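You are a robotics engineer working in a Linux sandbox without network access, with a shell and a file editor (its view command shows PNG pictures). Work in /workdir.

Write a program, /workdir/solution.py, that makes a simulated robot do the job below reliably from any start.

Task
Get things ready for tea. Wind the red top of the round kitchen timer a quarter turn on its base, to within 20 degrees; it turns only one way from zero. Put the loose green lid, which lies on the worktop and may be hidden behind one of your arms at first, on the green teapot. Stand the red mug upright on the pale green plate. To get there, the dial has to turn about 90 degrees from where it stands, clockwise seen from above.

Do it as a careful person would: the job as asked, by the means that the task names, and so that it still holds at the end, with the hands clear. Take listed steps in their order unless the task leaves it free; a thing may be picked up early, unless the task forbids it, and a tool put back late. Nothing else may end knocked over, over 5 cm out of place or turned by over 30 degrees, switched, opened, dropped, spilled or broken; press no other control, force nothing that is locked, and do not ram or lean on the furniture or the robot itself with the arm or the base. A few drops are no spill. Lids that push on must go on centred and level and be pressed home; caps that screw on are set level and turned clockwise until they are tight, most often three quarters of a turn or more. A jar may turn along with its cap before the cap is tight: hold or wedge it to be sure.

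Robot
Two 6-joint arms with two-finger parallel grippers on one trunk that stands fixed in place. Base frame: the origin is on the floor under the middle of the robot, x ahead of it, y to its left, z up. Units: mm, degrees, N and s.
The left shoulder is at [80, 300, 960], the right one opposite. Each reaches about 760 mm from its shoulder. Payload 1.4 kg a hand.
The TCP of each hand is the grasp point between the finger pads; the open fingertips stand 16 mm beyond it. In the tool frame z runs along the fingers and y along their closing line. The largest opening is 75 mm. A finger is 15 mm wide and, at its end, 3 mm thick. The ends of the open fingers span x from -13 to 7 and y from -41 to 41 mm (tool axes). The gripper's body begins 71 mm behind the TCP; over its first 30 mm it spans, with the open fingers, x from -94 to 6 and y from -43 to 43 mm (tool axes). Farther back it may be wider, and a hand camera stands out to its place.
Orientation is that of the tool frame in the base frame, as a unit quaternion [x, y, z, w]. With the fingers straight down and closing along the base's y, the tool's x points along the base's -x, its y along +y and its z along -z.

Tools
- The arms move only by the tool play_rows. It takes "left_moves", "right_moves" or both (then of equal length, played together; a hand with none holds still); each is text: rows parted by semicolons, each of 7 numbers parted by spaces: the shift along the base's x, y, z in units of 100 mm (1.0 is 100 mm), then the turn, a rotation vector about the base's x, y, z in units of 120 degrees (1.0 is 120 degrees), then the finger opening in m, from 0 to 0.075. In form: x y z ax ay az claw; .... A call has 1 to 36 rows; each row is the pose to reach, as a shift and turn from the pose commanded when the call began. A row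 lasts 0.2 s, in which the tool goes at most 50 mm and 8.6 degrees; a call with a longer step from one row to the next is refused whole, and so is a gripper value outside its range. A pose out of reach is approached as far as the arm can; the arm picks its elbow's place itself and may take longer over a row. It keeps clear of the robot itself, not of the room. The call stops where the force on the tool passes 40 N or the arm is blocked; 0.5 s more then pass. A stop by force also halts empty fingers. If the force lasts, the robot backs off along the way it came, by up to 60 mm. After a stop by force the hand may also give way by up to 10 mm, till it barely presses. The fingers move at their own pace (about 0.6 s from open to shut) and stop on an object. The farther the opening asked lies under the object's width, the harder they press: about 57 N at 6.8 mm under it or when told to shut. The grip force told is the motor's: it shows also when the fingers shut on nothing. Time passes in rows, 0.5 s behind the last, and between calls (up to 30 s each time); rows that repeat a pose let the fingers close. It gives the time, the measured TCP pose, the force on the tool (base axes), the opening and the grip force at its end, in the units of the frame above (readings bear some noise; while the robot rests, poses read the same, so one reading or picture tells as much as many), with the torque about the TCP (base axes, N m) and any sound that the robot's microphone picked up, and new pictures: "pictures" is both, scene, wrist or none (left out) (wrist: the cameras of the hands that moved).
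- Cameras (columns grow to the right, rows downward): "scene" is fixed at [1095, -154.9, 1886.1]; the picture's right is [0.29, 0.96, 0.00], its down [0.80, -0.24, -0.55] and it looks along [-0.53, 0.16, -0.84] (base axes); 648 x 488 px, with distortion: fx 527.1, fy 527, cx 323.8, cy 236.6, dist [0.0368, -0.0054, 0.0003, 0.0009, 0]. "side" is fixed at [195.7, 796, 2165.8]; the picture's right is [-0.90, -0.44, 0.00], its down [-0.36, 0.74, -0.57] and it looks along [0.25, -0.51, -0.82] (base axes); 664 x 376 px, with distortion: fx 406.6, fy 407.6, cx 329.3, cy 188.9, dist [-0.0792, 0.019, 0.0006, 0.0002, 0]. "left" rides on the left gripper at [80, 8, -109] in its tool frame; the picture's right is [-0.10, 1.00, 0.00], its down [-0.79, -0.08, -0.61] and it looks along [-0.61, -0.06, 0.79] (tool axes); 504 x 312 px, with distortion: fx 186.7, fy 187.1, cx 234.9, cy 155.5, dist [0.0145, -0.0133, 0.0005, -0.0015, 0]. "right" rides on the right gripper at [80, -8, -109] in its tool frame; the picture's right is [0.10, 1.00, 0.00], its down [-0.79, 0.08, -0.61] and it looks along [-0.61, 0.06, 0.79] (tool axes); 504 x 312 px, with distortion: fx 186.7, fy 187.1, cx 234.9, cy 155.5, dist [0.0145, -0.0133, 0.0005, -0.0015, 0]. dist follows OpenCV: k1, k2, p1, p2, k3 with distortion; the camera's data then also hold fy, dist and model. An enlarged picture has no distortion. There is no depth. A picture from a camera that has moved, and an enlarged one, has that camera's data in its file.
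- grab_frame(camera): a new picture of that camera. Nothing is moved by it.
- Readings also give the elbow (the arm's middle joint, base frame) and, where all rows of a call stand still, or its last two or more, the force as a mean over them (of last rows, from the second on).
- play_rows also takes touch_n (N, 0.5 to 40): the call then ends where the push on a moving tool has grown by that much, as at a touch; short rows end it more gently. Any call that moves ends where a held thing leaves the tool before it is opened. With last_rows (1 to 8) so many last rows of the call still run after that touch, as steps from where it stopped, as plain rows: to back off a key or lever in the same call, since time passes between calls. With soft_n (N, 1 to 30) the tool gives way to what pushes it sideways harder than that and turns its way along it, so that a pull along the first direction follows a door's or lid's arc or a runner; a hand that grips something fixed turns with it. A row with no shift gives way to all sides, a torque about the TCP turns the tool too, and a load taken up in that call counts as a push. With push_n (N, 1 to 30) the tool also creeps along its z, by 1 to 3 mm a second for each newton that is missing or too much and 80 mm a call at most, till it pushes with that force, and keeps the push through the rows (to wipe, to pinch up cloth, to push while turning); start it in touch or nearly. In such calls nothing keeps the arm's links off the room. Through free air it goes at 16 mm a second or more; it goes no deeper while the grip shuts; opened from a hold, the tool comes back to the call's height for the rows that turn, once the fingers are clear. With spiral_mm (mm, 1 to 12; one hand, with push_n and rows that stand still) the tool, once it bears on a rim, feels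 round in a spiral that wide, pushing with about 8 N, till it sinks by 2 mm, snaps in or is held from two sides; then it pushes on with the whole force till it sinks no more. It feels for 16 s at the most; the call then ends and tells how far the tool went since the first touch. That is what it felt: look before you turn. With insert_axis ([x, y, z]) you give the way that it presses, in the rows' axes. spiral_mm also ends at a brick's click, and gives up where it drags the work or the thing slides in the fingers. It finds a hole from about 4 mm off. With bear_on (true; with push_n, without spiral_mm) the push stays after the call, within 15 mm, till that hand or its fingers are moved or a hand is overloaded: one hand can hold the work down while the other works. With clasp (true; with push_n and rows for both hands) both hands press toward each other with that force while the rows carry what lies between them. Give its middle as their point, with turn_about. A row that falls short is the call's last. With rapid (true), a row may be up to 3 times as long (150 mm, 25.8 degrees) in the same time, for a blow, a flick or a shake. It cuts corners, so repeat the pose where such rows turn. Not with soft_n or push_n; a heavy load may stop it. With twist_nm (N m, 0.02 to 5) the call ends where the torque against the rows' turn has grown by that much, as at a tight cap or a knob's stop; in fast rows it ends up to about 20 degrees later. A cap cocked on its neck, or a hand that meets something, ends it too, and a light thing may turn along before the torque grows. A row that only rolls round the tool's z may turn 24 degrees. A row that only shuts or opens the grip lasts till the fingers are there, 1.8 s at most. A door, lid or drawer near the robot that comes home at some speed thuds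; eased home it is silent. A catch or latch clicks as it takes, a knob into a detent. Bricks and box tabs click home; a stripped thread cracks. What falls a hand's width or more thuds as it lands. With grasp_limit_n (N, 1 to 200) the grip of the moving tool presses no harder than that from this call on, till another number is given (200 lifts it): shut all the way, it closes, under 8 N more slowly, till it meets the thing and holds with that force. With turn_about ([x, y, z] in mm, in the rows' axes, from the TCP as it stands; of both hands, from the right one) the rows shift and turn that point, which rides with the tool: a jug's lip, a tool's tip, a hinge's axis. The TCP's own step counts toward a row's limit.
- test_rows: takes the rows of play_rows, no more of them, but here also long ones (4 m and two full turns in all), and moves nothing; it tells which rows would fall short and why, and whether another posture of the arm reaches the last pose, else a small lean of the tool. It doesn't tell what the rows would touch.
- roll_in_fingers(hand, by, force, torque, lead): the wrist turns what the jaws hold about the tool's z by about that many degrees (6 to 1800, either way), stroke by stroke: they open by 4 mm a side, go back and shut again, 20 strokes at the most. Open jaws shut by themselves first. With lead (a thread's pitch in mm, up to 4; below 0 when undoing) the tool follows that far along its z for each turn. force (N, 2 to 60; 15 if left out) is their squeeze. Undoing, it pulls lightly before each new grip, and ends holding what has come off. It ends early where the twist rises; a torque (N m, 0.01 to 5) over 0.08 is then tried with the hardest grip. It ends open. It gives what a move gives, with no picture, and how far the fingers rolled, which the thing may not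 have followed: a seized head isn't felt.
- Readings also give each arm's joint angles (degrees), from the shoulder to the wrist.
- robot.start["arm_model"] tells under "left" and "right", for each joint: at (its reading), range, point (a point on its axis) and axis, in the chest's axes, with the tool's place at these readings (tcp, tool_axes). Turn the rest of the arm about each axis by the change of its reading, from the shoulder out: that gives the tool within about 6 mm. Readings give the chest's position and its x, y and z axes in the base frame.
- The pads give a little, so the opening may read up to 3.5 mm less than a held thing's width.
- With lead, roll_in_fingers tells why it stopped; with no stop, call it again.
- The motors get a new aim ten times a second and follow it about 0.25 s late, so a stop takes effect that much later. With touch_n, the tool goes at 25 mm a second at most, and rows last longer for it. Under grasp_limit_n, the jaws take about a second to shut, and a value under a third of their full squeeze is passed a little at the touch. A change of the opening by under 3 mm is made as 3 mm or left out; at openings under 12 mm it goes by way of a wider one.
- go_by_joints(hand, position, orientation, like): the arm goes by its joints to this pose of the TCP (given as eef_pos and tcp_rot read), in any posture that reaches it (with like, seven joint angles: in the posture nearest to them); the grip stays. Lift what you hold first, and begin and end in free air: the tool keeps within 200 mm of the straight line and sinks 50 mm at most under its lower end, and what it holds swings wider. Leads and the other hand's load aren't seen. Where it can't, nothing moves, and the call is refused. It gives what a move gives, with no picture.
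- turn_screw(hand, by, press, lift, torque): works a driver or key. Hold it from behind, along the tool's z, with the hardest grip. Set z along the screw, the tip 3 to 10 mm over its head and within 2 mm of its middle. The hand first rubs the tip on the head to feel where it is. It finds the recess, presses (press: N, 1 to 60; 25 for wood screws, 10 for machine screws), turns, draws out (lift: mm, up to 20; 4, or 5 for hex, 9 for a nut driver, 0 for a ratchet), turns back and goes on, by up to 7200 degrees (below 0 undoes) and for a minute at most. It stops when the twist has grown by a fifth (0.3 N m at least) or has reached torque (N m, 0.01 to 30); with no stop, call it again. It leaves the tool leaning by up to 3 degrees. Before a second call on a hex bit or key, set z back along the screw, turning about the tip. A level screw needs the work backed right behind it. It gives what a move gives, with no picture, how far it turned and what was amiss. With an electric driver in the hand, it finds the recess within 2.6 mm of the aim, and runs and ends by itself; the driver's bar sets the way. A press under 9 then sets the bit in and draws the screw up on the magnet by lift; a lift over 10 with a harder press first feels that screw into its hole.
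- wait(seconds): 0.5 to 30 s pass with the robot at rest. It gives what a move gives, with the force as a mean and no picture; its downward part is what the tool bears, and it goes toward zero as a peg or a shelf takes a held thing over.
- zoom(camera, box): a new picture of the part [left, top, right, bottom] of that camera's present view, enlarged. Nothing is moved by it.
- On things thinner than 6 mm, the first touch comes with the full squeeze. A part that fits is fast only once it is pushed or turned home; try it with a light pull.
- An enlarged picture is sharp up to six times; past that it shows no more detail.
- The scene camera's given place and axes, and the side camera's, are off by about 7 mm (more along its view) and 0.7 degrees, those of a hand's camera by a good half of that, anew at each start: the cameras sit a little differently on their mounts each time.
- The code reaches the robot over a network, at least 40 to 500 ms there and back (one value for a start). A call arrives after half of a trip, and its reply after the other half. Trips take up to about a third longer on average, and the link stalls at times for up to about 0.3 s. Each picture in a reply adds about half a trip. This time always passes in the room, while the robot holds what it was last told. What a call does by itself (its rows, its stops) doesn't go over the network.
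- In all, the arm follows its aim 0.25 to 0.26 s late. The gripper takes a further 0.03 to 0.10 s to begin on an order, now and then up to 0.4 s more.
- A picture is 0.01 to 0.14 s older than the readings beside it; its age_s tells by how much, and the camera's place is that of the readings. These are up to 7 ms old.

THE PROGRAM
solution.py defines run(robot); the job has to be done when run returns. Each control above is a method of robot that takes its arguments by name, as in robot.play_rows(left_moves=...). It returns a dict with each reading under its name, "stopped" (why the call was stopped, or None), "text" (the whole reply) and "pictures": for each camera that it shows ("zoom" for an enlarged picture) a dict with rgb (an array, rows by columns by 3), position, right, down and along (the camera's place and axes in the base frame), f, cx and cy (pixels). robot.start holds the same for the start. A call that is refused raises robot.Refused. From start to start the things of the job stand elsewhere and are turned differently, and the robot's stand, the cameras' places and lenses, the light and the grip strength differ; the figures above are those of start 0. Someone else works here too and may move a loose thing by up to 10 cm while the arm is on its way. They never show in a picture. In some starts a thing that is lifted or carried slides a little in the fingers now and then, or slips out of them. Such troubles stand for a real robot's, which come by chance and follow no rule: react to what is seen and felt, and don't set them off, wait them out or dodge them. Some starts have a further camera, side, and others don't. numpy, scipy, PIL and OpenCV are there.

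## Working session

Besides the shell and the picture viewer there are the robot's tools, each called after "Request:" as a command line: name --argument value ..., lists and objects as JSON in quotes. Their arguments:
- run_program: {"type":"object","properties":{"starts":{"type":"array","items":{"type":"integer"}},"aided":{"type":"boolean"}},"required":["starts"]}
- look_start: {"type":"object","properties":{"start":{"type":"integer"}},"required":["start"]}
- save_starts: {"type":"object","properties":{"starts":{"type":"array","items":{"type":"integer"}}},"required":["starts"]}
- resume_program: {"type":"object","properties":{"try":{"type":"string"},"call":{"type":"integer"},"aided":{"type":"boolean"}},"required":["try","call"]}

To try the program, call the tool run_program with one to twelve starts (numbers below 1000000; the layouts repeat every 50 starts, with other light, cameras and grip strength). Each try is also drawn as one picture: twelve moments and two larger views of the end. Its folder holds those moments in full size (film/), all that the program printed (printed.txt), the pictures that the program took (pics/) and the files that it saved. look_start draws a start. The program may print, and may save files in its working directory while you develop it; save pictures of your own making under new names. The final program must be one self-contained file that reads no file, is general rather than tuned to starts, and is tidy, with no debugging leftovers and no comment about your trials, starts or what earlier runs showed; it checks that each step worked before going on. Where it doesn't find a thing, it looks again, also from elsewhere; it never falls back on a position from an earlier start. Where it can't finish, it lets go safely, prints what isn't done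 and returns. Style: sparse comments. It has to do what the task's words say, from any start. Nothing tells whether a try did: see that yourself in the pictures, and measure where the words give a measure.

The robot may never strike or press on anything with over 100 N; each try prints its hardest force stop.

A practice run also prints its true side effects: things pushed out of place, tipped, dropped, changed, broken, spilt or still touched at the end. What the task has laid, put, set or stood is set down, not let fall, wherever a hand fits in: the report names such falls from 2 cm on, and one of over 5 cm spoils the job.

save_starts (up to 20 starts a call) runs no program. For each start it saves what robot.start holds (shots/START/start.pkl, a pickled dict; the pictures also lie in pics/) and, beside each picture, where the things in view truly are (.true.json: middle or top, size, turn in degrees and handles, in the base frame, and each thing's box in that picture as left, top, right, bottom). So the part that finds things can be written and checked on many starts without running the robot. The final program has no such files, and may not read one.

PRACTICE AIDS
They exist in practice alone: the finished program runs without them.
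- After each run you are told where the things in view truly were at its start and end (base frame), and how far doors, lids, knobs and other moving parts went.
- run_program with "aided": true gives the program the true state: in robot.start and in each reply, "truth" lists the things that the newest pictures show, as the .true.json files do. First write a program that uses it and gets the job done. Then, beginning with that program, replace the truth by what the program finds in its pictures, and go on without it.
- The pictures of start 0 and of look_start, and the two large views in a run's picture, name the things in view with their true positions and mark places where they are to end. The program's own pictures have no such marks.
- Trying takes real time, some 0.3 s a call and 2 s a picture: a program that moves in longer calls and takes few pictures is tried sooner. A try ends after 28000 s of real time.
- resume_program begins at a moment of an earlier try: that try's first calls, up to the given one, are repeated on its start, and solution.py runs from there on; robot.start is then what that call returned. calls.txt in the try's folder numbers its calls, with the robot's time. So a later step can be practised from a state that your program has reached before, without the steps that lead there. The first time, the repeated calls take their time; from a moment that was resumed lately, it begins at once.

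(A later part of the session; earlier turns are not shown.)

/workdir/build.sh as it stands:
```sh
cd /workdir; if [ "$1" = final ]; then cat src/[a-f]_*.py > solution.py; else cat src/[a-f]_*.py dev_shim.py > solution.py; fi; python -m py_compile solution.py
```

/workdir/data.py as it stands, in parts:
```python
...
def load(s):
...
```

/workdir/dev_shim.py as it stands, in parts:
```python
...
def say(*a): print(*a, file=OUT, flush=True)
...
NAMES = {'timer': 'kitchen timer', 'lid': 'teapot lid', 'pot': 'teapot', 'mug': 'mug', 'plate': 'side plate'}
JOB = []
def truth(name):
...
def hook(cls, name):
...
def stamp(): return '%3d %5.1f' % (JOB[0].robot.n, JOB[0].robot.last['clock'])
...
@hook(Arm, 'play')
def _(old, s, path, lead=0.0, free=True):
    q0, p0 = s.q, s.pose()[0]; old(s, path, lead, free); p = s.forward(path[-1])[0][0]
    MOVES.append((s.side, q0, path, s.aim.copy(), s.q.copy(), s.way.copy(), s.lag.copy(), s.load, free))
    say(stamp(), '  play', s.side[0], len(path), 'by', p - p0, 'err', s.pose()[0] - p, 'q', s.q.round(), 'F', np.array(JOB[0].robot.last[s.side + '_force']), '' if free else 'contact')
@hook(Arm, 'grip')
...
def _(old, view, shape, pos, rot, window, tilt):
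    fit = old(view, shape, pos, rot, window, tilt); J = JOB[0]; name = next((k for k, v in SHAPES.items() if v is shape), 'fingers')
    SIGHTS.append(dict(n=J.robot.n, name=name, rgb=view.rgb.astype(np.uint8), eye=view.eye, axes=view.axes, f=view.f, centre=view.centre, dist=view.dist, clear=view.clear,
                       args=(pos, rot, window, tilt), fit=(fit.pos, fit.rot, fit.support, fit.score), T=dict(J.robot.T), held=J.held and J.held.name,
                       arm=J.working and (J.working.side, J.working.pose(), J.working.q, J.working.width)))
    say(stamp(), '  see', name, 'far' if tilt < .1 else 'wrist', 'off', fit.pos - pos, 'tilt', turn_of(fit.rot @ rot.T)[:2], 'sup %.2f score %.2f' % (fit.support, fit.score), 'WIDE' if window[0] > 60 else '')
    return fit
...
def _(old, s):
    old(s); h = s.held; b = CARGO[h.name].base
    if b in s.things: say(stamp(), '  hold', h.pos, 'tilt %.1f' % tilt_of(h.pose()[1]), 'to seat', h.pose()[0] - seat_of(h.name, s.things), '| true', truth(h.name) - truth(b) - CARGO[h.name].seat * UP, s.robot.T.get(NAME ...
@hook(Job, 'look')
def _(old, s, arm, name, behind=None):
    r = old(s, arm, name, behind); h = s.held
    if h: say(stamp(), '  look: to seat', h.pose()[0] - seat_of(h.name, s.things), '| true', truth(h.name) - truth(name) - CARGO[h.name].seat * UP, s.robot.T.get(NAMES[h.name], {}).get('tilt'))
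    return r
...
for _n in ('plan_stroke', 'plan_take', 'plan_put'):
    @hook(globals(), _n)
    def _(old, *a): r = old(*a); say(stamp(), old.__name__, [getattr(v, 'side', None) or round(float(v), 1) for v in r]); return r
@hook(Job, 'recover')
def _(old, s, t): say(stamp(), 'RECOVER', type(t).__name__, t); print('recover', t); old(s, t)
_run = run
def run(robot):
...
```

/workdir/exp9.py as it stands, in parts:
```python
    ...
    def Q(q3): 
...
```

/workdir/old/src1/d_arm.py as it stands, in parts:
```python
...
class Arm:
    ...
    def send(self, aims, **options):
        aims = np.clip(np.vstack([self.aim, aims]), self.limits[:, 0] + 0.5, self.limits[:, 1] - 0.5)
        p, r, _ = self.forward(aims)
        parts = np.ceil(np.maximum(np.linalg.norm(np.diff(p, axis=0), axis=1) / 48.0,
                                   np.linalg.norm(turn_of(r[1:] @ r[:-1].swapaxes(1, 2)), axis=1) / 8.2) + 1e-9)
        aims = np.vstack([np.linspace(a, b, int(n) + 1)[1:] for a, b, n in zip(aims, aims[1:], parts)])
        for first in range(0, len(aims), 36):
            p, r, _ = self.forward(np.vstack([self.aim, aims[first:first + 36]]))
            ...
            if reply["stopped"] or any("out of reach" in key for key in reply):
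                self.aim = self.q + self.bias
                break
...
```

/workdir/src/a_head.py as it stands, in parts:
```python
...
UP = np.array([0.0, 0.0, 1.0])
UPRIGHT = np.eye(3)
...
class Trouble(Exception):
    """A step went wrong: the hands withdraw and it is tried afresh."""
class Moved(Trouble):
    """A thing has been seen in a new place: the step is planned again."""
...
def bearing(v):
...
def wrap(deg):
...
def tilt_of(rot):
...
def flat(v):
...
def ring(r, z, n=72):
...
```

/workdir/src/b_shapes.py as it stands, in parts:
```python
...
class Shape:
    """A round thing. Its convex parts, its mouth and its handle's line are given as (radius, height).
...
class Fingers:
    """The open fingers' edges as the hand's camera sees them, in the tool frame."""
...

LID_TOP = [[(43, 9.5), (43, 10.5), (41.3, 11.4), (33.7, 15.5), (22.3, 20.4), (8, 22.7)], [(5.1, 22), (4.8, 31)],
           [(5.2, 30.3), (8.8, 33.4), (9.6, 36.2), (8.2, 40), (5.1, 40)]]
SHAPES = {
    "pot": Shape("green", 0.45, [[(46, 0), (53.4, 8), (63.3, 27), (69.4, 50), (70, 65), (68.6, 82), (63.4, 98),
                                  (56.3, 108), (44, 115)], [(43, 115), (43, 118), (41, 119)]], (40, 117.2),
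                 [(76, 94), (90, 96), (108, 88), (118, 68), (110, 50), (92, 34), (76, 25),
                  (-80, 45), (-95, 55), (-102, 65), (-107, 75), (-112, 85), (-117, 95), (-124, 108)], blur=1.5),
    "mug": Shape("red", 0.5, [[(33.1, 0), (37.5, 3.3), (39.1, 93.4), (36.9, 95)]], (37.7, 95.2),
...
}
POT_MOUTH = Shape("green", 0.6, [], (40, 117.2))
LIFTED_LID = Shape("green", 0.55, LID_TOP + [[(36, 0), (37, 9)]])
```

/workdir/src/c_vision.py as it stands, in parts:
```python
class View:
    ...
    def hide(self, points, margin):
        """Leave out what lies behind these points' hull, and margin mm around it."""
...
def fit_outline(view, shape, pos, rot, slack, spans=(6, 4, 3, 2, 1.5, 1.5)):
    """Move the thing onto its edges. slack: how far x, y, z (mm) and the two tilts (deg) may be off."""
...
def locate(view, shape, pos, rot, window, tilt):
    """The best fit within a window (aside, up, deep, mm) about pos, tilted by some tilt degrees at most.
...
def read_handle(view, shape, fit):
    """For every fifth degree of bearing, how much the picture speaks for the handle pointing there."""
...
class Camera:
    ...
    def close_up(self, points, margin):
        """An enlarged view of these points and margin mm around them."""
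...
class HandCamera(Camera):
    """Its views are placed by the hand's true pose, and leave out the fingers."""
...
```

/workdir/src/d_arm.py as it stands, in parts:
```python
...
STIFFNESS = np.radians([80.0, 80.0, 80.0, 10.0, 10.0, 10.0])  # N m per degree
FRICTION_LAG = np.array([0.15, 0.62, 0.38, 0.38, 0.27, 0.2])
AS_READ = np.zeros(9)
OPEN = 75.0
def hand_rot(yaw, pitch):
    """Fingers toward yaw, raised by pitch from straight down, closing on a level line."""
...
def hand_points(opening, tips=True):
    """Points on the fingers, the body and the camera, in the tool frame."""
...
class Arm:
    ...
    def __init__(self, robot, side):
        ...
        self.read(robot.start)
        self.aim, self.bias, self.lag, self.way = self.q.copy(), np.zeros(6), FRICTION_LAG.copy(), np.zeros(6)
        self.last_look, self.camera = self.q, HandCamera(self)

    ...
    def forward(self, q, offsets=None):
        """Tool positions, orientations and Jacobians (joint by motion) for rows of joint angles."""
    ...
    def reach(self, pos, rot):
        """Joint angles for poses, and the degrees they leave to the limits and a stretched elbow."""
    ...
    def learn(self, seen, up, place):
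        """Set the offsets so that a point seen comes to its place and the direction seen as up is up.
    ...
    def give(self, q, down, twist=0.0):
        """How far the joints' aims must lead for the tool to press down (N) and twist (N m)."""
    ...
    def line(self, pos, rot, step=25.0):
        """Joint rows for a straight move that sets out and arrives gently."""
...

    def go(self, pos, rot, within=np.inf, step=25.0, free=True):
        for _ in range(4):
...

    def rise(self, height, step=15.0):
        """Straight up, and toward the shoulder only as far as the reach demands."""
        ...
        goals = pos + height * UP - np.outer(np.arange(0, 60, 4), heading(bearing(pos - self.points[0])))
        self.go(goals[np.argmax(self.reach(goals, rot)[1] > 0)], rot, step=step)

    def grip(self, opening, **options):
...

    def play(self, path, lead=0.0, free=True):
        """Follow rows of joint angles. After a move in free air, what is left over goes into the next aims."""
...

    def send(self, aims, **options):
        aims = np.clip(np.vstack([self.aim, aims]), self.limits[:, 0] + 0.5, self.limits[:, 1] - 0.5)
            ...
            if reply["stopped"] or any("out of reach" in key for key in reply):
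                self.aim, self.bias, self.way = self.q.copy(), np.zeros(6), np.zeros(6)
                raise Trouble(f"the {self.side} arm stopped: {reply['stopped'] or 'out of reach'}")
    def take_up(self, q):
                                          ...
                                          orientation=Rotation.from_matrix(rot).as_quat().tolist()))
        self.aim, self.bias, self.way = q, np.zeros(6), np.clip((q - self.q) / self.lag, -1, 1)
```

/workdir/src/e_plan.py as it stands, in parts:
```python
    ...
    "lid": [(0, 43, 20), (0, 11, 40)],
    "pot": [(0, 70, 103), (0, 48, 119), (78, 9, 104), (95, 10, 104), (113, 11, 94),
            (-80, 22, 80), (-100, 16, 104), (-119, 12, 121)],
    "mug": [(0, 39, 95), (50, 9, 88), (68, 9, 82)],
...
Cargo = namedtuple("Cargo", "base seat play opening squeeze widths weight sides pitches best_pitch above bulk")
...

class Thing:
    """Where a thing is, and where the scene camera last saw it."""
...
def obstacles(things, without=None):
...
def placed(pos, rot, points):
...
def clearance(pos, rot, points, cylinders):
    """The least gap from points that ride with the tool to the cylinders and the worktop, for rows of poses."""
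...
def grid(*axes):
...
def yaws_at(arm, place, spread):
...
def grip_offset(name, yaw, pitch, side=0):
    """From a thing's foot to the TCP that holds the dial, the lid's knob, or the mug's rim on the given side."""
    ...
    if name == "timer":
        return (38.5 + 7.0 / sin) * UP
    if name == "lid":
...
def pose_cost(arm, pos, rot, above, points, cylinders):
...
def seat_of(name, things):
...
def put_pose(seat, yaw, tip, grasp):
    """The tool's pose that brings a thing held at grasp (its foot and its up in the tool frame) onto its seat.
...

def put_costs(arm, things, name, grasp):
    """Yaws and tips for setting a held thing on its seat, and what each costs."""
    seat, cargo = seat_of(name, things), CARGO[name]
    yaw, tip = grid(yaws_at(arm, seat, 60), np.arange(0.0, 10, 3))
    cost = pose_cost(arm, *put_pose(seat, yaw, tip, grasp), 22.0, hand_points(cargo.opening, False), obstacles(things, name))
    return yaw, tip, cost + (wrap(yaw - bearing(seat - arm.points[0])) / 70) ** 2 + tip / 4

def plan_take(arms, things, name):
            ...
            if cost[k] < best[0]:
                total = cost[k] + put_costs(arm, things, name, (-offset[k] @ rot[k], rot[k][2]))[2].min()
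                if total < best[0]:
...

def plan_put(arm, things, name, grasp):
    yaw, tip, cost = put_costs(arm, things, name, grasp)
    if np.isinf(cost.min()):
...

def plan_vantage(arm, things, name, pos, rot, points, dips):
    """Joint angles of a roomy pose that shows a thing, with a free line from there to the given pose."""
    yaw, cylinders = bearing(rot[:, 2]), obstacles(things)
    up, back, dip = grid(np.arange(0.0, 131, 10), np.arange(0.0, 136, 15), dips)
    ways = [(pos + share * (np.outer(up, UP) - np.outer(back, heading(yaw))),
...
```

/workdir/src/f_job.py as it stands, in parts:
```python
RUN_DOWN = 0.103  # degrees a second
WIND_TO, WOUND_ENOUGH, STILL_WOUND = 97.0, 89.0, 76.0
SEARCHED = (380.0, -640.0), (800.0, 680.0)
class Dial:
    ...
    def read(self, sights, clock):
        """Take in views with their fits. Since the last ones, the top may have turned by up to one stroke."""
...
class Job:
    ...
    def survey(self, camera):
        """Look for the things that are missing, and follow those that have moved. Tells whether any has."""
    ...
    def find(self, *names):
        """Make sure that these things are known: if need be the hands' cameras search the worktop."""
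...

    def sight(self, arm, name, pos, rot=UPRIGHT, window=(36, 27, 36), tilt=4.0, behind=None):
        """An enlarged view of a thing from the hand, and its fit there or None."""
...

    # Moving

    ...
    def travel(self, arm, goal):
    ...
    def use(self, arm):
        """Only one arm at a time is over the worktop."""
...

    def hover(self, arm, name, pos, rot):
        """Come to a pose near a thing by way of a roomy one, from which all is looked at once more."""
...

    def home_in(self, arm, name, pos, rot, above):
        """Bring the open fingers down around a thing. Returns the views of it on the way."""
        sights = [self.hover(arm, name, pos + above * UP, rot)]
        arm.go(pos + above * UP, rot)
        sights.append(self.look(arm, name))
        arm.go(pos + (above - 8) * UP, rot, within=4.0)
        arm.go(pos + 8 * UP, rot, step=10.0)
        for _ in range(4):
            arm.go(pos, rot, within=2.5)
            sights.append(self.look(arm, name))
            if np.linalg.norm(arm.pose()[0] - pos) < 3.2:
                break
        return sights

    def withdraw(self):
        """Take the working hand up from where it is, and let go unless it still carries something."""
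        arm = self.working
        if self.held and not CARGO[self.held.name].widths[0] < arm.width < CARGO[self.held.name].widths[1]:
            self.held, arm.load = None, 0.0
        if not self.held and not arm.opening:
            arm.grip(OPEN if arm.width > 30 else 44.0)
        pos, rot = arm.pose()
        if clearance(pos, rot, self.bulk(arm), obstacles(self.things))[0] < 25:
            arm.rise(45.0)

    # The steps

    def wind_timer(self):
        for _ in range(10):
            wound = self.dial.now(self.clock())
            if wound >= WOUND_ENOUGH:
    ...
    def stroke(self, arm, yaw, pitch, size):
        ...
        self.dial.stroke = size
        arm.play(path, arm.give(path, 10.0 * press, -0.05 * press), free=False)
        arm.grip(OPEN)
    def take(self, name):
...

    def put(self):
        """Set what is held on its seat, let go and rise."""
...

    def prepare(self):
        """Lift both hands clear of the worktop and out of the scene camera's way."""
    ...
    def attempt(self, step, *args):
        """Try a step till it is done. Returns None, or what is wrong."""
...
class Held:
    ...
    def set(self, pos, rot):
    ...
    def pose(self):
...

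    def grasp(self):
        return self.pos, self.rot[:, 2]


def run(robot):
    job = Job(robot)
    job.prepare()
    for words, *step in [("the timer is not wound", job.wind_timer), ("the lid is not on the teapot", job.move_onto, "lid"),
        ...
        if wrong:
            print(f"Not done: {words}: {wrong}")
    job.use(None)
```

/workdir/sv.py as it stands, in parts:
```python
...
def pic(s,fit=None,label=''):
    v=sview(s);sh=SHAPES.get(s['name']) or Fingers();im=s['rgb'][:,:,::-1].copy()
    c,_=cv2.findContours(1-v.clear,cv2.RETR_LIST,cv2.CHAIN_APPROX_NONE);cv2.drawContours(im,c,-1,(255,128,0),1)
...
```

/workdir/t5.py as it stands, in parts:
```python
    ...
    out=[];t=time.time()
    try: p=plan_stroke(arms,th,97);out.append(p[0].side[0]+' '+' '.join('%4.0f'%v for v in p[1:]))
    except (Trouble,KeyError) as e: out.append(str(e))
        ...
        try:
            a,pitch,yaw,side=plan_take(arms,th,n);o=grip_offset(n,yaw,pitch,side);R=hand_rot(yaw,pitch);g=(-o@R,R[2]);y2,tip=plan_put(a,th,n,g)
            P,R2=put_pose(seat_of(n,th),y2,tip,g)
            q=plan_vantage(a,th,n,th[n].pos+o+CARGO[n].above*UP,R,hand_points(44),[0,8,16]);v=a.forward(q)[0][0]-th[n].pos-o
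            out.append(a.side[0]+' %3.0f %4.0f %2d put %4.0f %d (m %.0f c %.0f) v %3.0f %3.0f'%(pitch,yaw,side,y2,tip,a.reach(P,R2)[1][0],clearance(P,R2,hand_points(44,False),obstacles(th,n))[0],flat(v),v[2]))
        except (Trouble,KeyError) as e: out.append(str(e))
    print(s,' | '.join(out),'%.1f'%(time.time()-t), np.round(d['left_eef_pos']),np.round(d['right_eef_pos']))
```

View /workdir/m0.png

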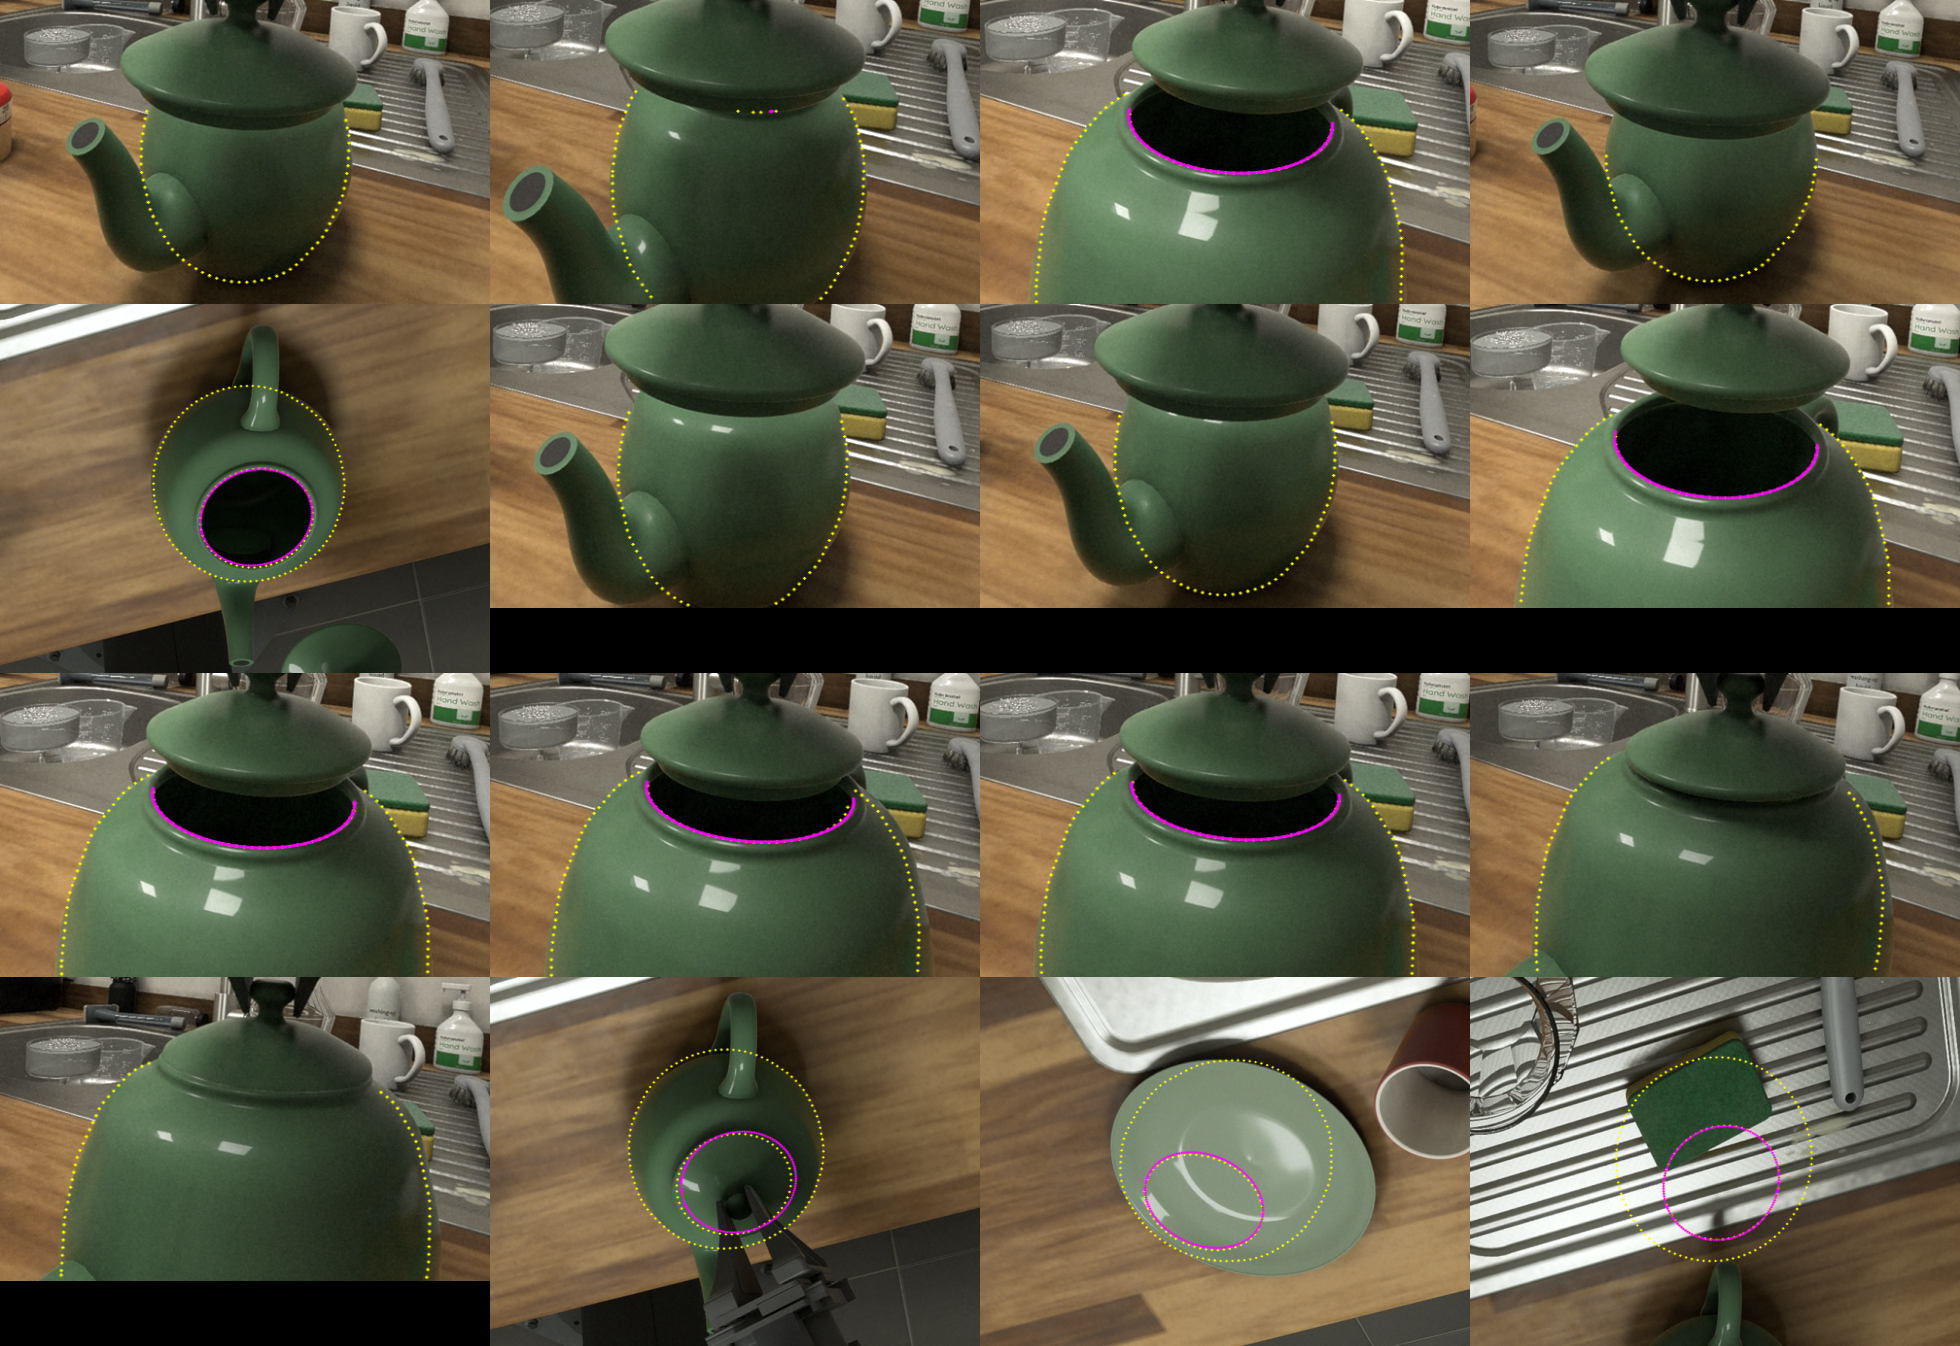

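```bash
cd /workdir && python - <<'EOF'
p='src/b_shapes.py';s=open(p).read()
s=s.replace('''[[(46, 0), (53.4, 8), (63.3, 27), (69.4, 50), (70, 65), (68.6, 82), (63.4, 98),
                                  (56.3, 108), (44, 115)], [(43, 115), (43, 118), (41, 119)]], (40, 117.2),''','''[[(45, 1), (52.3, 9), (62, 27), (68, 50), (68.8, 65), (67.4, 82), (62.4, 98),
                                  (55.4, 108), (43, 115)], [(42.4, 115), (42.4, 118), (40.4, 119)]], (39.2, 117.2),''')
s=s.replace('POT_MOUTH = Shape("green", 0.6, [], (40, 117.2))','POT_MOUTH = Shape("green", 0.7, [], SHAPES["pot"].mouth)')
s=s.replace('[[(36, 0), (37, 9)]]','[[(35.5, 0), (37, 9)]]').replace('[[(43, 9.5), (43, 10.5), (41.3, 11.4)','[[(43, 9), (43, 10.5), (41.3, 11.4)')
s=s.replace('"pot": Shape("green", 0.45','"pot": Shape("green", 0.42')
open(p,'w').write(s)

p='src/d_arm.py';s=open(p).read()
s=s.replace('''FRICTION_LAG = np.array([0.15, 0.62, 0.38, 0.38, 0.27, 0.2])
''','''FRICTION_LAG = np.array([0.15, 0.7, 0.5, 0.45, 0.27, 0.2])
# A fading to and fro of the joints that hardly moves the tool and leaves them in the middle of their friction.
WIGGLE = np.outer([3.0, -2.6, 2.2, -1.9, 1.6, -1.3, 1.05, -0.8, 0.55, 0.0], [0.15, 0.7, -1.2, 0.55, 0.25, 0.25])
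''')
s=s.replace('''        self.aim, self.bias, self.lag, self.way = self.q.copy(), np.zeros(6), FRICTION_LAG.copy(), np.zeros(6)
        self.last_look, self.camera = self.q, HandCamera(self)''','''        self.aim, self.last_look, self.camera = self.q, self.q, HandCamera(self)''')
i=s.index('    def go(self');j=s.index('    def rise')
s=s[:i]+'''    def go(self, pos, rot, step=25.0):
        self.play(self.line(pos, rot, step))

    def settle(self, pos, rot, step=25.0):
        """Come to rest right at a pose in free air. A sag that is left is taken as load."""
        for _ in range(3):
            self.play(self.line(pos, rot, step), wiggle=True)
            miss = pos - self.pose()[0]
            if np.linalg.norm(miss) < 2.2:
                return
            if miss[2] < -10 and not self.load:
                raise Trouble(f"the {self.side} hand has come down on something")
            lift = np.radians(self.give(self.q, -1.0)[0]) @ self.forward(self.q)[2][0, :, 2]
            self.load += 0.7 * miss[2] / lift if self.load else 0.0

'''+s[j:]
s=s.replace("rot)[1] > 0)], rot, step=step)","rot)[1] > 0)], rot, step)")
i=s.index('    def play(self');j=s.index('    def send')
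s=s[:i]+'''    def play(self, path, lead=0.0, wiggle=False):
        """Follow rows of joint angles."""
        aims = path + FRICTION_LAG * np.clip(np.diff(np.vstack([self.q, path]), axis=0) / 0.1, -1, 1) + lead
        aims = np.vstack([aims, path[-1] + WIGGLE]) if wiggle else aims
        self.send(aims + self.give(aims, -self.load))

'''+s[j:]
s=s.replace("self.aim, self.bias, self.way = self.q.copy(), np.zeros(6), np.zeros(6)","self.aim = self.q")
s=s.replace("self.aim, self.bias, self.way = q, np.zeros(6), np.clip((q - self.q) / self.lag, -1, 1)","self.aim = q")
open(p,'w').write(s)

p='src/e_plan.py';s=open(p).read()
s=s.replace('''    "pot": [(0, 70, 103), (0, 48, 119), (78, 9, 104), (95, 10, 104), (113, 11, 94),
            (-80, 22, 80), (-100, 16, 104), (-119, 12, 121)],''','''    "pot": [(0, 70, 103), (0, 48, 119)] + [(s * x, r, z) for s in (1, -1) for x, r, z in
                                           ((80, 20, 102), (100, 16, 104), (119, 12, 121))],''')
i=s.index('Cargo = ');j=s.index('class Thing')
s=s[:i]+'''Cargo = namedtuple("Cargo", "base seat play opening squeeze widths weight sides pitches best_pitch above lifted bulk")
CARGO = {
    "lid": Cargo(base="pot", seat=109.0, play=5.0, opening=44.0, squeeze=30, widths=(8, 23), weight=0.8, sides=(0,),
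                 pitches=np.arange(36.0, 61, 2), best_pitch=44, above=32.0, lifted=LIFTED_LID, bulk=ring(43, 0, 12)),
    "mug": Cargo(base="plate", seat=9.0, play=20.0, opening=44.0, squeeze=45, widths=(1.5, 14), weight=3.0, sides=(1, -1),
                 pitches=np.arange(24.0, 61, 3), best_pitch=28, above=42.0, lifted=SHAPES["mug"],
                 bulk=np.vstack([ring(39, 0, 12), ring(70, 20, 16)])),
}
LONGEST_STROKE = 55.0
OVER_SEAT = 25.0


'''+s[j:]
s=s.replace("return (38.5 + 7.0 / sin) * UP","return (44.0 + 7.0 / sin) * UP")
s=s.replace('''def put_costs(arm, things, name, grasp):
    """Yaws and tips for setting a held thing on its seat, and what each costs."""
    seat, cargo = seat_of(name, things), CARGO[name]
    yaw, tip = grid(yaws_at(arm, seat, 60), np.arange(0.0, 10, 3))
    cost = pose_cost(arm, *put_pose(seat, yaw, tip, grasp), 22.0, hand_points(cargo.opening, False), obstacles(things, name))
''','''def put_costs(arm, things, name, grasp, seat):
    """Yaws and tips for setting a held thing on a seat, and what each costs."""
    yaw, tip = grid(yaws_at(arm, seat, 60), np.arange(0.0, 10, 3))
    cost = pose_cost(arm, *put_pose(seat, yaw, tip, grasp), OVER_SEAT, hand_points(CARGO[name].opening, False),
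                     obstacles(things, name))
''')
s=s.replace("total = cost[k] + put_costs(arm, things, name, (-offset[k] @ rot[k], rot[k][2]))[2].min()","grasp = -offset[k] @ rot[k], rot[k][2]\n                total = cost[k] + put_costs(arm, things, name, grasp, seat_of(name, things))[2].min()")
s=s.replace('''def plan_put(arm, things, name, grasp):
    yaw, tip, cost = put_costs(arm, things, name, grasp)''','''def plan_put(arm, things, name, grasp, seat):
    yaw, tip, cost = put_costs(arm, things, name, grasp, seat)''')
s=s.replace("def plan_vantage(arm, things, name, pos, rot, points, dips):","def plan_vantage(arm, things, name, pos, rot):").replace("yaw, cylinders = bearing(rot[:, 2]), obstacles(things)","yaw, points, cylinders = bearing(rot[:, 2]), hand_points(arm.opening), obstacles(things)").replace("np.arange(0.0, 136, 15), dips)","np.arange(0.0, 136, 15), [0, 8, 16])")
open(p,'w').write(s)

p='src/f_job.py';s=open(p).read()
i=s.index('    def sight(');j=s.index('    # Moving')
s=s[:i]+'''    def sight(self, arm, shape, pos, rot=UPRIGHT, window=(36, 27, 36), tilt=4.0):
        """An enlarged view of a thing from the hand, and its fit there or None."""
        view = arm.camera.close_up(shape.points @ rot.T + pos, min(window[0], 26) if window[0] < 60 else 200)
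        if self.held and shape is not CARGO[self.held.name].lifted:
            view.hide(placed(*self.held.pose(), CARGO[self.held.name].lifted.points)[0], 3.0)
        fit = locate(view, shape, pos, rot, window, tilt)
        return view, fit if fit.support >= shape.enough and fit.score > 0.25 else None

    def look(self, arm, name):
        """Measure a thing from the hand, and bring the arm's pose into line with it."""
        thing, shape = self.things[name], SHAPES[name]
        view, fit = self.sight(arm, shape, thing.pos)
        if fit is None:
            view, fit = self.sight(arm, shape, thing.pos, window=(120, 20, 120))
        if fit is None:
            del self.things[name]
            raise Trouble(f"the {name} isn't where it was")
        yaw = thing.yaw
        if name == "mug":
            thing.handle += read_handle(view, shape, fit)
        if name == "pot":
            below = fit.pos + fit.rot @ POT_MOUTH.middle - POT_MOUTH.middle
            mouth = fit_outline(view, POT_MOUTH, below, UPRIGHT, [8, 8, 8, 1.5, 1.5])
            shape, fit = (POT_MOUTH, mouth) if mouth.support > POT_MOUTH.enough else (shape, fit)
        off = arm.learn(fit.pos + fit.rot @ shape.middle, fit.rot[:, 2], thing.pos + shape.middle)
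        if off is not None:
            thing.pos = thing.pos + off
        if off is not None or abs(wrap(thing.yaw - yaw)) > 25:
            raise Moved(f"the {name} keeps moving")
        return view, fit

    def check_hold(self):
        """Measure how the thing sits in the fingers."""
        held, cargo = self.held, CARGO[self.held.name]
        if not held.gripped():
            raise Trouble(f"the {held.name} has left the fingers")
        fit = self.sight(held.arm, cargo.lifted, *held.pose(), window=(9, 12, 12), tilt=8.0)[1]
        if fit:
            held.set(fit.pos, fit.rot)

'''+s[j:]
i=s.index('    def hover(');j=s.index('    # The steps')
s=s[:i]+'''    def home_in(self, arm, name, pos, rot, above):
        """Bring the open fingers down around a thing, by way of a roomy pose. Returns the views of it on the way."""
        self.use(arm)
        self.travel(arm, plan_vantage(arm, self.things, name, pos + above * UP, rot))
        if self.survey(self.scene):
            raise Moved("things keep moving")
        sights = [self.look(arm, name)]
        arm.go(pos + above * UP, rot)
        sights.append(self.look(arm, name))
        if flat(arm.pose()[0] - pos) > 3:
            arm.settle(pos + above * UP, rot)
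            sights.append(self.look(arm, name))
        arm.settle(pos, rot, step=10.0)
        self.look(arm, name)
        if np.linalg.norm(arm.pose()[0] - pos) > 3:
            arm.settle(pos, rot)
        return sights

    def withdraw(self):
        """Take the working hand up from where it is, and let go unless it still carries something."""
        arm = self.working
        if self.held and not self.held.gripped():
            self.held, arm.load = None, 0.0
        if not self.held and not arm.opening:
            arm.grip(OPEN if arm.width > 30 else 44.0)
        pos, rot = arm.pose()
        if clearance(pos, rot, self.bulk(arm), obstacles(self.things))[0] < 20:
            arm.rise(40.0)

'''+s[j:]
s=s.replace("-0.05 * press), free=False)","-0.05 * press))")
i=s.index('    def put(self)');j=s.index('    def prepare')
s=s[:i]+'''    def put(self, seat, base=None):
        """Set what is held on a seat, which may be that of another thing, let go and rise."""
        held, arm, cargo = self.held, self.held.arm, CARGO[self.held.name]

        def over(height):
            yaw, tip = plan_put(arm, self.things, held.name, held.grasp(), seat)
            return put_pose(seat + height * UP, yaw, tip, held.grasp())

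        self.travel(arm, arm.reach(*over(OVER_SEAT + 3))[0][0])
        if self.survey(self.scene):
            raise Moved("things keep moving")
        for k in range(6 if base else 0):
            self.check_hold()
            self.look(arm, base)
            if k and flat(held.pose()[0] - seat) < cargo.play / 4:
                break
            arm.settle(*over(OVER_SEAT - 3), step=15.0)
        for depth in (10.0, 20.0):
            arm.go(*over(-depth), step=6.0)
            if held.pose()[0][2] < seat[2] + 4:
                break
        else:
            self.check_hold()
            if held.pose()[0][2] > seat[2] + 4 + 0.7 * tilt_of(held.pose()[1]):
                raise Trouble(f"the {held.name} doesn't come down on its place")
        arm.load = 0.0
        arm.go(*arm.pose())
        arm.grip(cargo.opening)
        self.things[held.name], self.held = Thing(seat), None
        arm.rise(cargo.above)

    def move_onto(self, name):
        cargo = CARGO[name]
        if not self.held:
            self.find(name, cargo.base)
            self.take(name)
        self.find(cargo.base)
        seat = seat_of(name, self.things)
        self.put(seat, cargo.base)
        fit = self.sight(self.working, SHAPES[name], seat, window=(24, 15, 24), tilt=6.0)[1]
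        if not fit or flat(fit.pos - seat) > cargo.play + 2 or abs(fit.pos[2] - seat[2]) > 5 or tilt_of(fit.rot) > 6:
            raise Trouble(f"the {name} doesn't sit right on the {cargo.base}")

    def put_back(self):
        if self.held:
            self.put(self.held.origin)

'''+s[j:]
s=s.replace('''    def grasp(self):
        return self.pos, self.rot[:, 2]
''','''    def grasp(self):
        return self.pos, self.rot[:, 2]

    def gripped(self):
        low, high = CARGO[self.name].widths
        return low < self.arm.width < high
''')
s=s.replace('''            print(f"Not done: {words}: {wrong}")
    job.use(None)''','''            print(f"Not done: {words}: {wrong}")
            job.attempt(job.put_back)
    job.attempt(job.use, None)''')
s=s.replace("WIND_TO, WOUND_ENOUGH, STILL_WOUND = 97.0, 89.0, 76.0","WIND_TO, WOUND_ENOUGH, STILL_WOUND = 99.0, 90.0, 76.0")
open(p,'w').write(s)

p='dev_shim.py';s=open(p).read()
s=s.replace('''def _(old, s, path, lead=0.0, free=True):
    q0, p0 = s.q, s.pose()[0]; old(s, path, lead, free); p = s.forward(path[-1])[0][0]
    MOVES.append((s.side, q0, path, s.aim.copy(), s.q.copy(), s.way.copy(), s.lag.copy(), s.load, free))''','''def _(old, s, path, lead=0.0, wiggle=False):
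    q0, p0 = s.q, s.pose()[0]; old(s, path, lead, wiggle); p = s.forward(path[-1])[0][0]
    MOVES.append((s.side, q0, path, s.aim.copy(), s.q.copy(), s.load, wiggle))''').replace("'' if free else 'contact')","'W' if wiggle else '', '%.1f' % s.load if s.load else '')")
s=s.replace("name = next((k for k, v in SHAPES.items() if v is shape), 'fingers')","name = next((k for k, v in SHAPES.items() if v is shape), 'lifted' if shape is LIFTED_LID else 'fingers')")
s=s.replace('''def _(old, s, arm, name, behind=None):
    r = old(s, arm, name, behind); h = s.held''','''def _(old, s, arm, name):
    r = old(s, arm, name); h = s.held''')
s=s.replace("s.robot.T.get(NAMES[h.name], {}).get('tilt'))\n    return r","s.robot.T.get(NAMES[h.name], {}).get('tilt'), 'sup %.2f' % r[1].support)\n    return r")
s=s.replace("    @hook(globals(), _n)\n    def _(old, *a): r = old(*a); say(stamp(), old.__name__, [getattr(v, 'side', None) or round(float(v), 1) for v in r]); return r","    @hook(globals(), _n)\n    def _(old, *a):\n        r = old(*a); t = old.__name__, [getattr(v, 'side', None) or round(float(v), 1) for v in r]\n        if LAST[0] != t: say(stamp(), *t); LAST[0] = t\n        return r")
s=s.replace("JOB = []","JOB = []; LAST = [0]")
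open(p,'w').write(s)
s=open('sv.py').read().replace("SHAPES.get(s['name']) or Fingers()","SHAPES.get(s['name']) or (LIFTED_LID if s['name']=='lifted' else Fingers())");open('sv.py','w').write(s)
s=open('t5.py').read().replace("plan_put(a,th,n,g)","plan_put(a,th,n,g,seat_of(n,th))").replace(",R,hand_points(44),[0,8,16])",",R)").replace(", np.round(d['left_eef_pos']),np.round(d['right_eef_pos']))",")")
s=s.replace("out.append(p[0].side[0]+' '+' '.join('%4.0f'%v for v in p[1:]))","Y=p[2]-np.array([0,p[3]]);Q=p[0].reach(th['timer'].pos+grip_offset('timer',Y,p[1]),hand_rot(Y,p[1]))[0];out.append(p[0].side[0]+' '+' '.join('%4.0f'%v for v in p[1:])+' q3 %2.0f %2.0f'%tuple(Q[:,2]))")
open('t5.py','w').write(s)
EOF
sh build.sh && python t5.py
```

```text
0 l   46   26   48 q3 46 76 | r  44   -8  0 put   14 0 (m 18 c 47) v  15  42 | l  48    5  1 put   14 0 (m 24 c 72) v  90  42 1.1
1 r   46   42   48 q3 86 78 | r  44  -21  0 put    6 0 (m 40 c 48) v  15  42 | l  27  -27  1 put   14 0 (m 37 c 97) v  45  72 1.0
2 l   46   48   48 q3 59 95 | r  54   -5  0 put   20 0 (m 16 c 43) v  15  42 | l  48  -24 -1 put   18 0 (m 31 c 72) v  90  42 1.2
3 l   46    6   48 q3 51 69 | r  44  -15  0 put   10 0 (m 30 c 42) v  15  42 | l  48   -4  1 put   14 0 (m 32 c 72) v  90  42 1.0
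4 l   58   16   24 q3 42 62 | r  44  -11  0 put   15 0 (m 21 c 48) v  15  42 | l  30  -13 -1 put    8 0 (m 16 c 96) v  45  72 1.2
5 l   46   18   48 q3 46 72 | r  44   -7  0 put   16 0 (m 25 c 48) v  15  42 | l  30  -14  1 put   11 0 (m 21 c 96) v  45  72 1.1
6 l   46   51   48 q3 69 105 | r  48  -11  0 put   13 0 (m 16 c 46) v  15  42 | l  39  -20 -1 put   16 0 (m 23 c 89) v  75  62 1.2
7 l   58   30   19 q3 41 68 | r  46  -10  0 put   12 0 (m 17 c 47) v  15  42 | l  39  -11  1 put    8 0 (m 17 c 89) v  60  72 1.2
8 l   55    6   48 q3 41 52 | r  54   -7  0 put   19 3 (m 15 c 26) v  15  42 | l  42   -9  1 put   25 0 (m 15 c 83) v  60  72 1.2
9 l   46   28   48 q3 47 85 | r  44  -12  0 put    9 0 (m 28 c 36) v  15  42 | l  36  -32 -1 put   13 0 (m 17 c 93) v  75  62 1.1
10 l   46   32   48 q3 52 91 | r  44   -3  0 put   13 0 (m 23 c 48) v  15  82 | l  39  -16 -1 put   16 0 (m 22 c 89) v  75  62 1.1
11 l   58   -2   48 q3 46 48 | r  44   -9  0 put   13 0 (m 29 c 30) v  15  42 | l  33  -11 -1 put   14 0 (m 16 c 95) v  45  72 1.0
12 l   46   26   48 q3 51 83 | r  48  -10  0 put   14 0 (m 19 c 46) v  15  42 | l  30   -9  1 put   16 0 (m 19 c 96) v  30  72 1.1
13 l   46   20   48 q3 76 93 | r  48   -2  0 put   20 0 (m 17 c 46) v  15  42 | l  33   -7  1 put   20 0 (m 22 c 95) v  60  72 1.0
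14 l   46   38   48 q3 53 88 | r  44  -10  0 put   15 0 (m 16 c 48) v  15  42 | l  48   -3  1 put   17 0 (m 37 c 72) v  90  42 1.0
15 r   58   50   32 q3 47 52 | r  46   -9  0 put   13 0 (m 19 c 47) v  15  42 | l  33  -17 -1 put   15 0 (m 16 c 95) v  45  72 1.2
16 l   46   -7   48 q3 83 92 | r  44  -19  0 put    8 0 (m 44 c 48) v  60  32 | l  27  -16  1 put   11 0 (m 36 c 97) v  45  72 0.9
17 l   46   41   48 q3 49 86 | r  54   -4  0 put   28 6 (m 15 c 26) v  15  42 | l  51  -20 -1 put   12 0 (m 28 c 67) v  90  52 1.1
18 l   46   14   48 q3 50 74 | r  44   -9  0 put   12 0 (m 24 c 48) v  15  52 | l  39   -7  1 put   23 0 (m 23 c 89) v  60  72 1.0
19 l   46   33   48 q3 49 90 | r  44   11  0 put   11 0 (m 27 c 48) v  75  32 | l  27  -19 -1 put   10 0 (m 18 c 97) v  45  72 1.0
20 l   52   -5   48 q3 53 45 | r  44    8  0 put   13 0 (m 23 c 48) v  90  32 | l  45  -17 -1 put   11 0 (m 25 c 77) v  75  62 1.0
21 l   58   44   48 q3 47 93 | r  50   -3  0 put   20 0 (m 16 c 45) v  15  42 | l  42   10 -1 put    2 0 (m 14 c 83) v  75  62 1.2
22 l   46   49   48 q3 74 110 | r  44   -4  0 put   19 0 (m 22 c 48) v  15  72 | l  33  -11 -1 put   23 0 (m 31 c 95) v  75  62 1.0
23 l   49   -8   48 q3 63 51 | r  50   -3  0 put   17 0 (m 17 c 45) v   0  82 | l  45   -3  1 put   19 0 (m 25 c 77) v  75  62 1.1
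24 l   52   18   32 q3 47 65 | r  44   11  0 put   16 0 (m 20 c 48) v  60  72 | l  36   -7 -1 put   26 0 (m 15 c 93) v  75  62 1.1
25 l   46   32   48 q3 50 87 | r  44   -7  0 put   13 0 (m 25 c 33) v  15  42 | l  45  -10  1 put   12 0 (m 30 c 77) v  75  62 0.9
26 r   58   58   48 q3 49 50 | r  44   -9  0 put   13 0 (m 21 c 44) v  15  42 | l  36  -10  1 put   28 0 (m 15 c 93) v  45  72 1.0
27 l   46   42   48 q3 51 87 | r  52   -9  0 put   13 0 (m 19 c 44) v  15  42 | l  57  -52 -1 put   14 0 (m 27 c 56) v  90  42 0.9
28 l   46   49   48 q3 66 102 | r  44   -7  0 put   15 0 (m 20 c 48) v  15  42 | l  42  -20 -1 put   10 0 (m 16 c 83) v  75  62 0.9
29 l   58    8   48 q3 49 58 | r  44   -8  0 put   15 0 (m 24 c 48) v  15  42 | l  36  -12  1 put   29 0 (m 15 c 93) v  75  62 1.0
30 l   46   46   48 q3 62 100 | r  44   -7  0 put   15 0 (m 21 c 48) v  15  72 | l  36   -9  1 put   29 0 (m 15 c 93) v  45  72 1.1
31 l   46   42   48 q3 49 86 | r  52   -5  0 put   18 0 (m 15 c 44) v  15  42 | l  51  -26 -1 put   21 0 (m 17 c 67) v  90  42 0.9
32 l   55    6   32 q3 45 60 | r  44   -9  0 put   14 0 (m 23 c 48) v  15  42 | l  39  -12  1 put   11 0 (m 16 c 89) v  60  72 1.2
33 l   46   20   48 q3 52 79 | r  44  -14  0 put   10 0 (m 29 c 48) v   0  42 | l  54  -13 -1 put   12 0 (m 45 c 61) v  90  52 1.0
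34 l   46   40   48 q3 57 94 | r  46   -9  0 put   13 0 (m 17 c 47) v  15  42 | l  45  -23 -1 put   11 0 (m 26 c 77) v  75  62 1.1
35 l   46   56   48 q3 62 100 | r  48   -2  0 put   13 0 (m 18 c 23) v  15  42 | l  51  -27 -1 put   16 0 (m 24 c 67) v  90  42 1.1
36 r   55   56   48 q3 47 48 | r  50   -7  0 put    6 3 (m 16 c 29) v  15  42 | l  48  -14 -1 put   16 0 (m 25 c 72) v  90  52 1.0
37 l   46   23   48 q3 46 71 | r  44   -4  0 put   15 0 (m 23 c 48) v  15  42 | l  33   -6  1 put   20 0 (m 15 c 95) v  60  72 1.0
38 l   52   35   48 q3 47 85 | r  50  -13  0 put    9 0 (m 22 c 31) v  15  42 | l  39   -7  1 put   25 0 (m 16 c 89) v  75  62 1.1
39 l   46   16   48 q3 48 73 | r  46   -8  0 put   13 0 (m 18 c 42) v  15  42 | l  33   -7 -1 put    4 0 (m 15 c 95) v  75  62 1.0
```

Request:
run_program --starts '[0]' --aided true

```text
start 0: the program ran to its end; ended at 187 s after 132 calls; force stops 0; side effects: none; picture: runs/017_start0/film.png
truly, at the start (base frame, mm): dial middle [573.0, 76.0, 948.0], turned to 0.0 degrees (shut 0.0, open 355.0); teapot lid middle [663.0, -386.0, 920.0], turned -42.0 degrees; teapot middle [596.0, -163.0, 959.0], turned -17.0 degrees; mug middle [669.0, 229.0, 947.0], turned -91.0 degrees; side plate middle [624.0, 443.0, 910.0], turned -79.0 degrees; kitchen timer middle [573.0, 76.0, 917.0], turned -14.0 degrees; sponge middle [825.0, -207.0, 914.0]
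truly, at the end (base frame, mm): dial middle [573.0, 77.0, 948.0], turned to 80.9 degrees (shut 0.0, open 355.0); teapot lid middle [601.0, -162.0, 1029.0], turned -15.0 degrees; teapot middle [596.0, -163.0, 959.0], turned -17.0 degrees; mug middle [669.0, 232.0, 947.0], turned -108.0 degrees; side plate middle [624.0, 443.0, 910.0], turned -79.0 degrees; kitchen timer middle [573.0, 77.0, 917.0], turned -16.0 degrees
truly, parts that move: dial turns from 0 (shut) to 355 (open) degrees: 0 at the start, 0 to 93.1 on the way, 80.9 at the end; spray rocker turns from 12 (shut) to 0 (open) degrees: 0 at the start, 0 to 0 on the way, 0 at the end; spray head slides from 0 (shut) to 150 (open) mm: -0 at the start, -0 to -0 on the way, -0 at the end; strainer knob slides from 0 (shut) to 4 (open) mm: 0 at the start, 0 to 0 on the way, 0 at the end; tap spout turns from -29 (shut) to 75 (open) degrees: -29.3 at the start, -29.3 to -29.3 on the way, -29.3 at the end; toaster browning dial turns from 0 (shut) to 250 (open) degrees: 100 at the start, 100 to 100 on the way, 100 at the end; toaster cancel button slides from 0 (shut) to 2 (open) mm: -0 at the start, -0 to -0 on the way, -0 at the end; pause button slides from 3 (shut) to 0 (open) mm: -0 at the start, -0 to -0 on the way, -0 at the end
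recover the timer keeps moving
recover the lid keeps moving
recover things keep moving
recover a pose is out of reach
recover the plate isn't where it was
recover the plate isn't where it was
Not done: the mug is not on the plate: the plate isn't where it was
```

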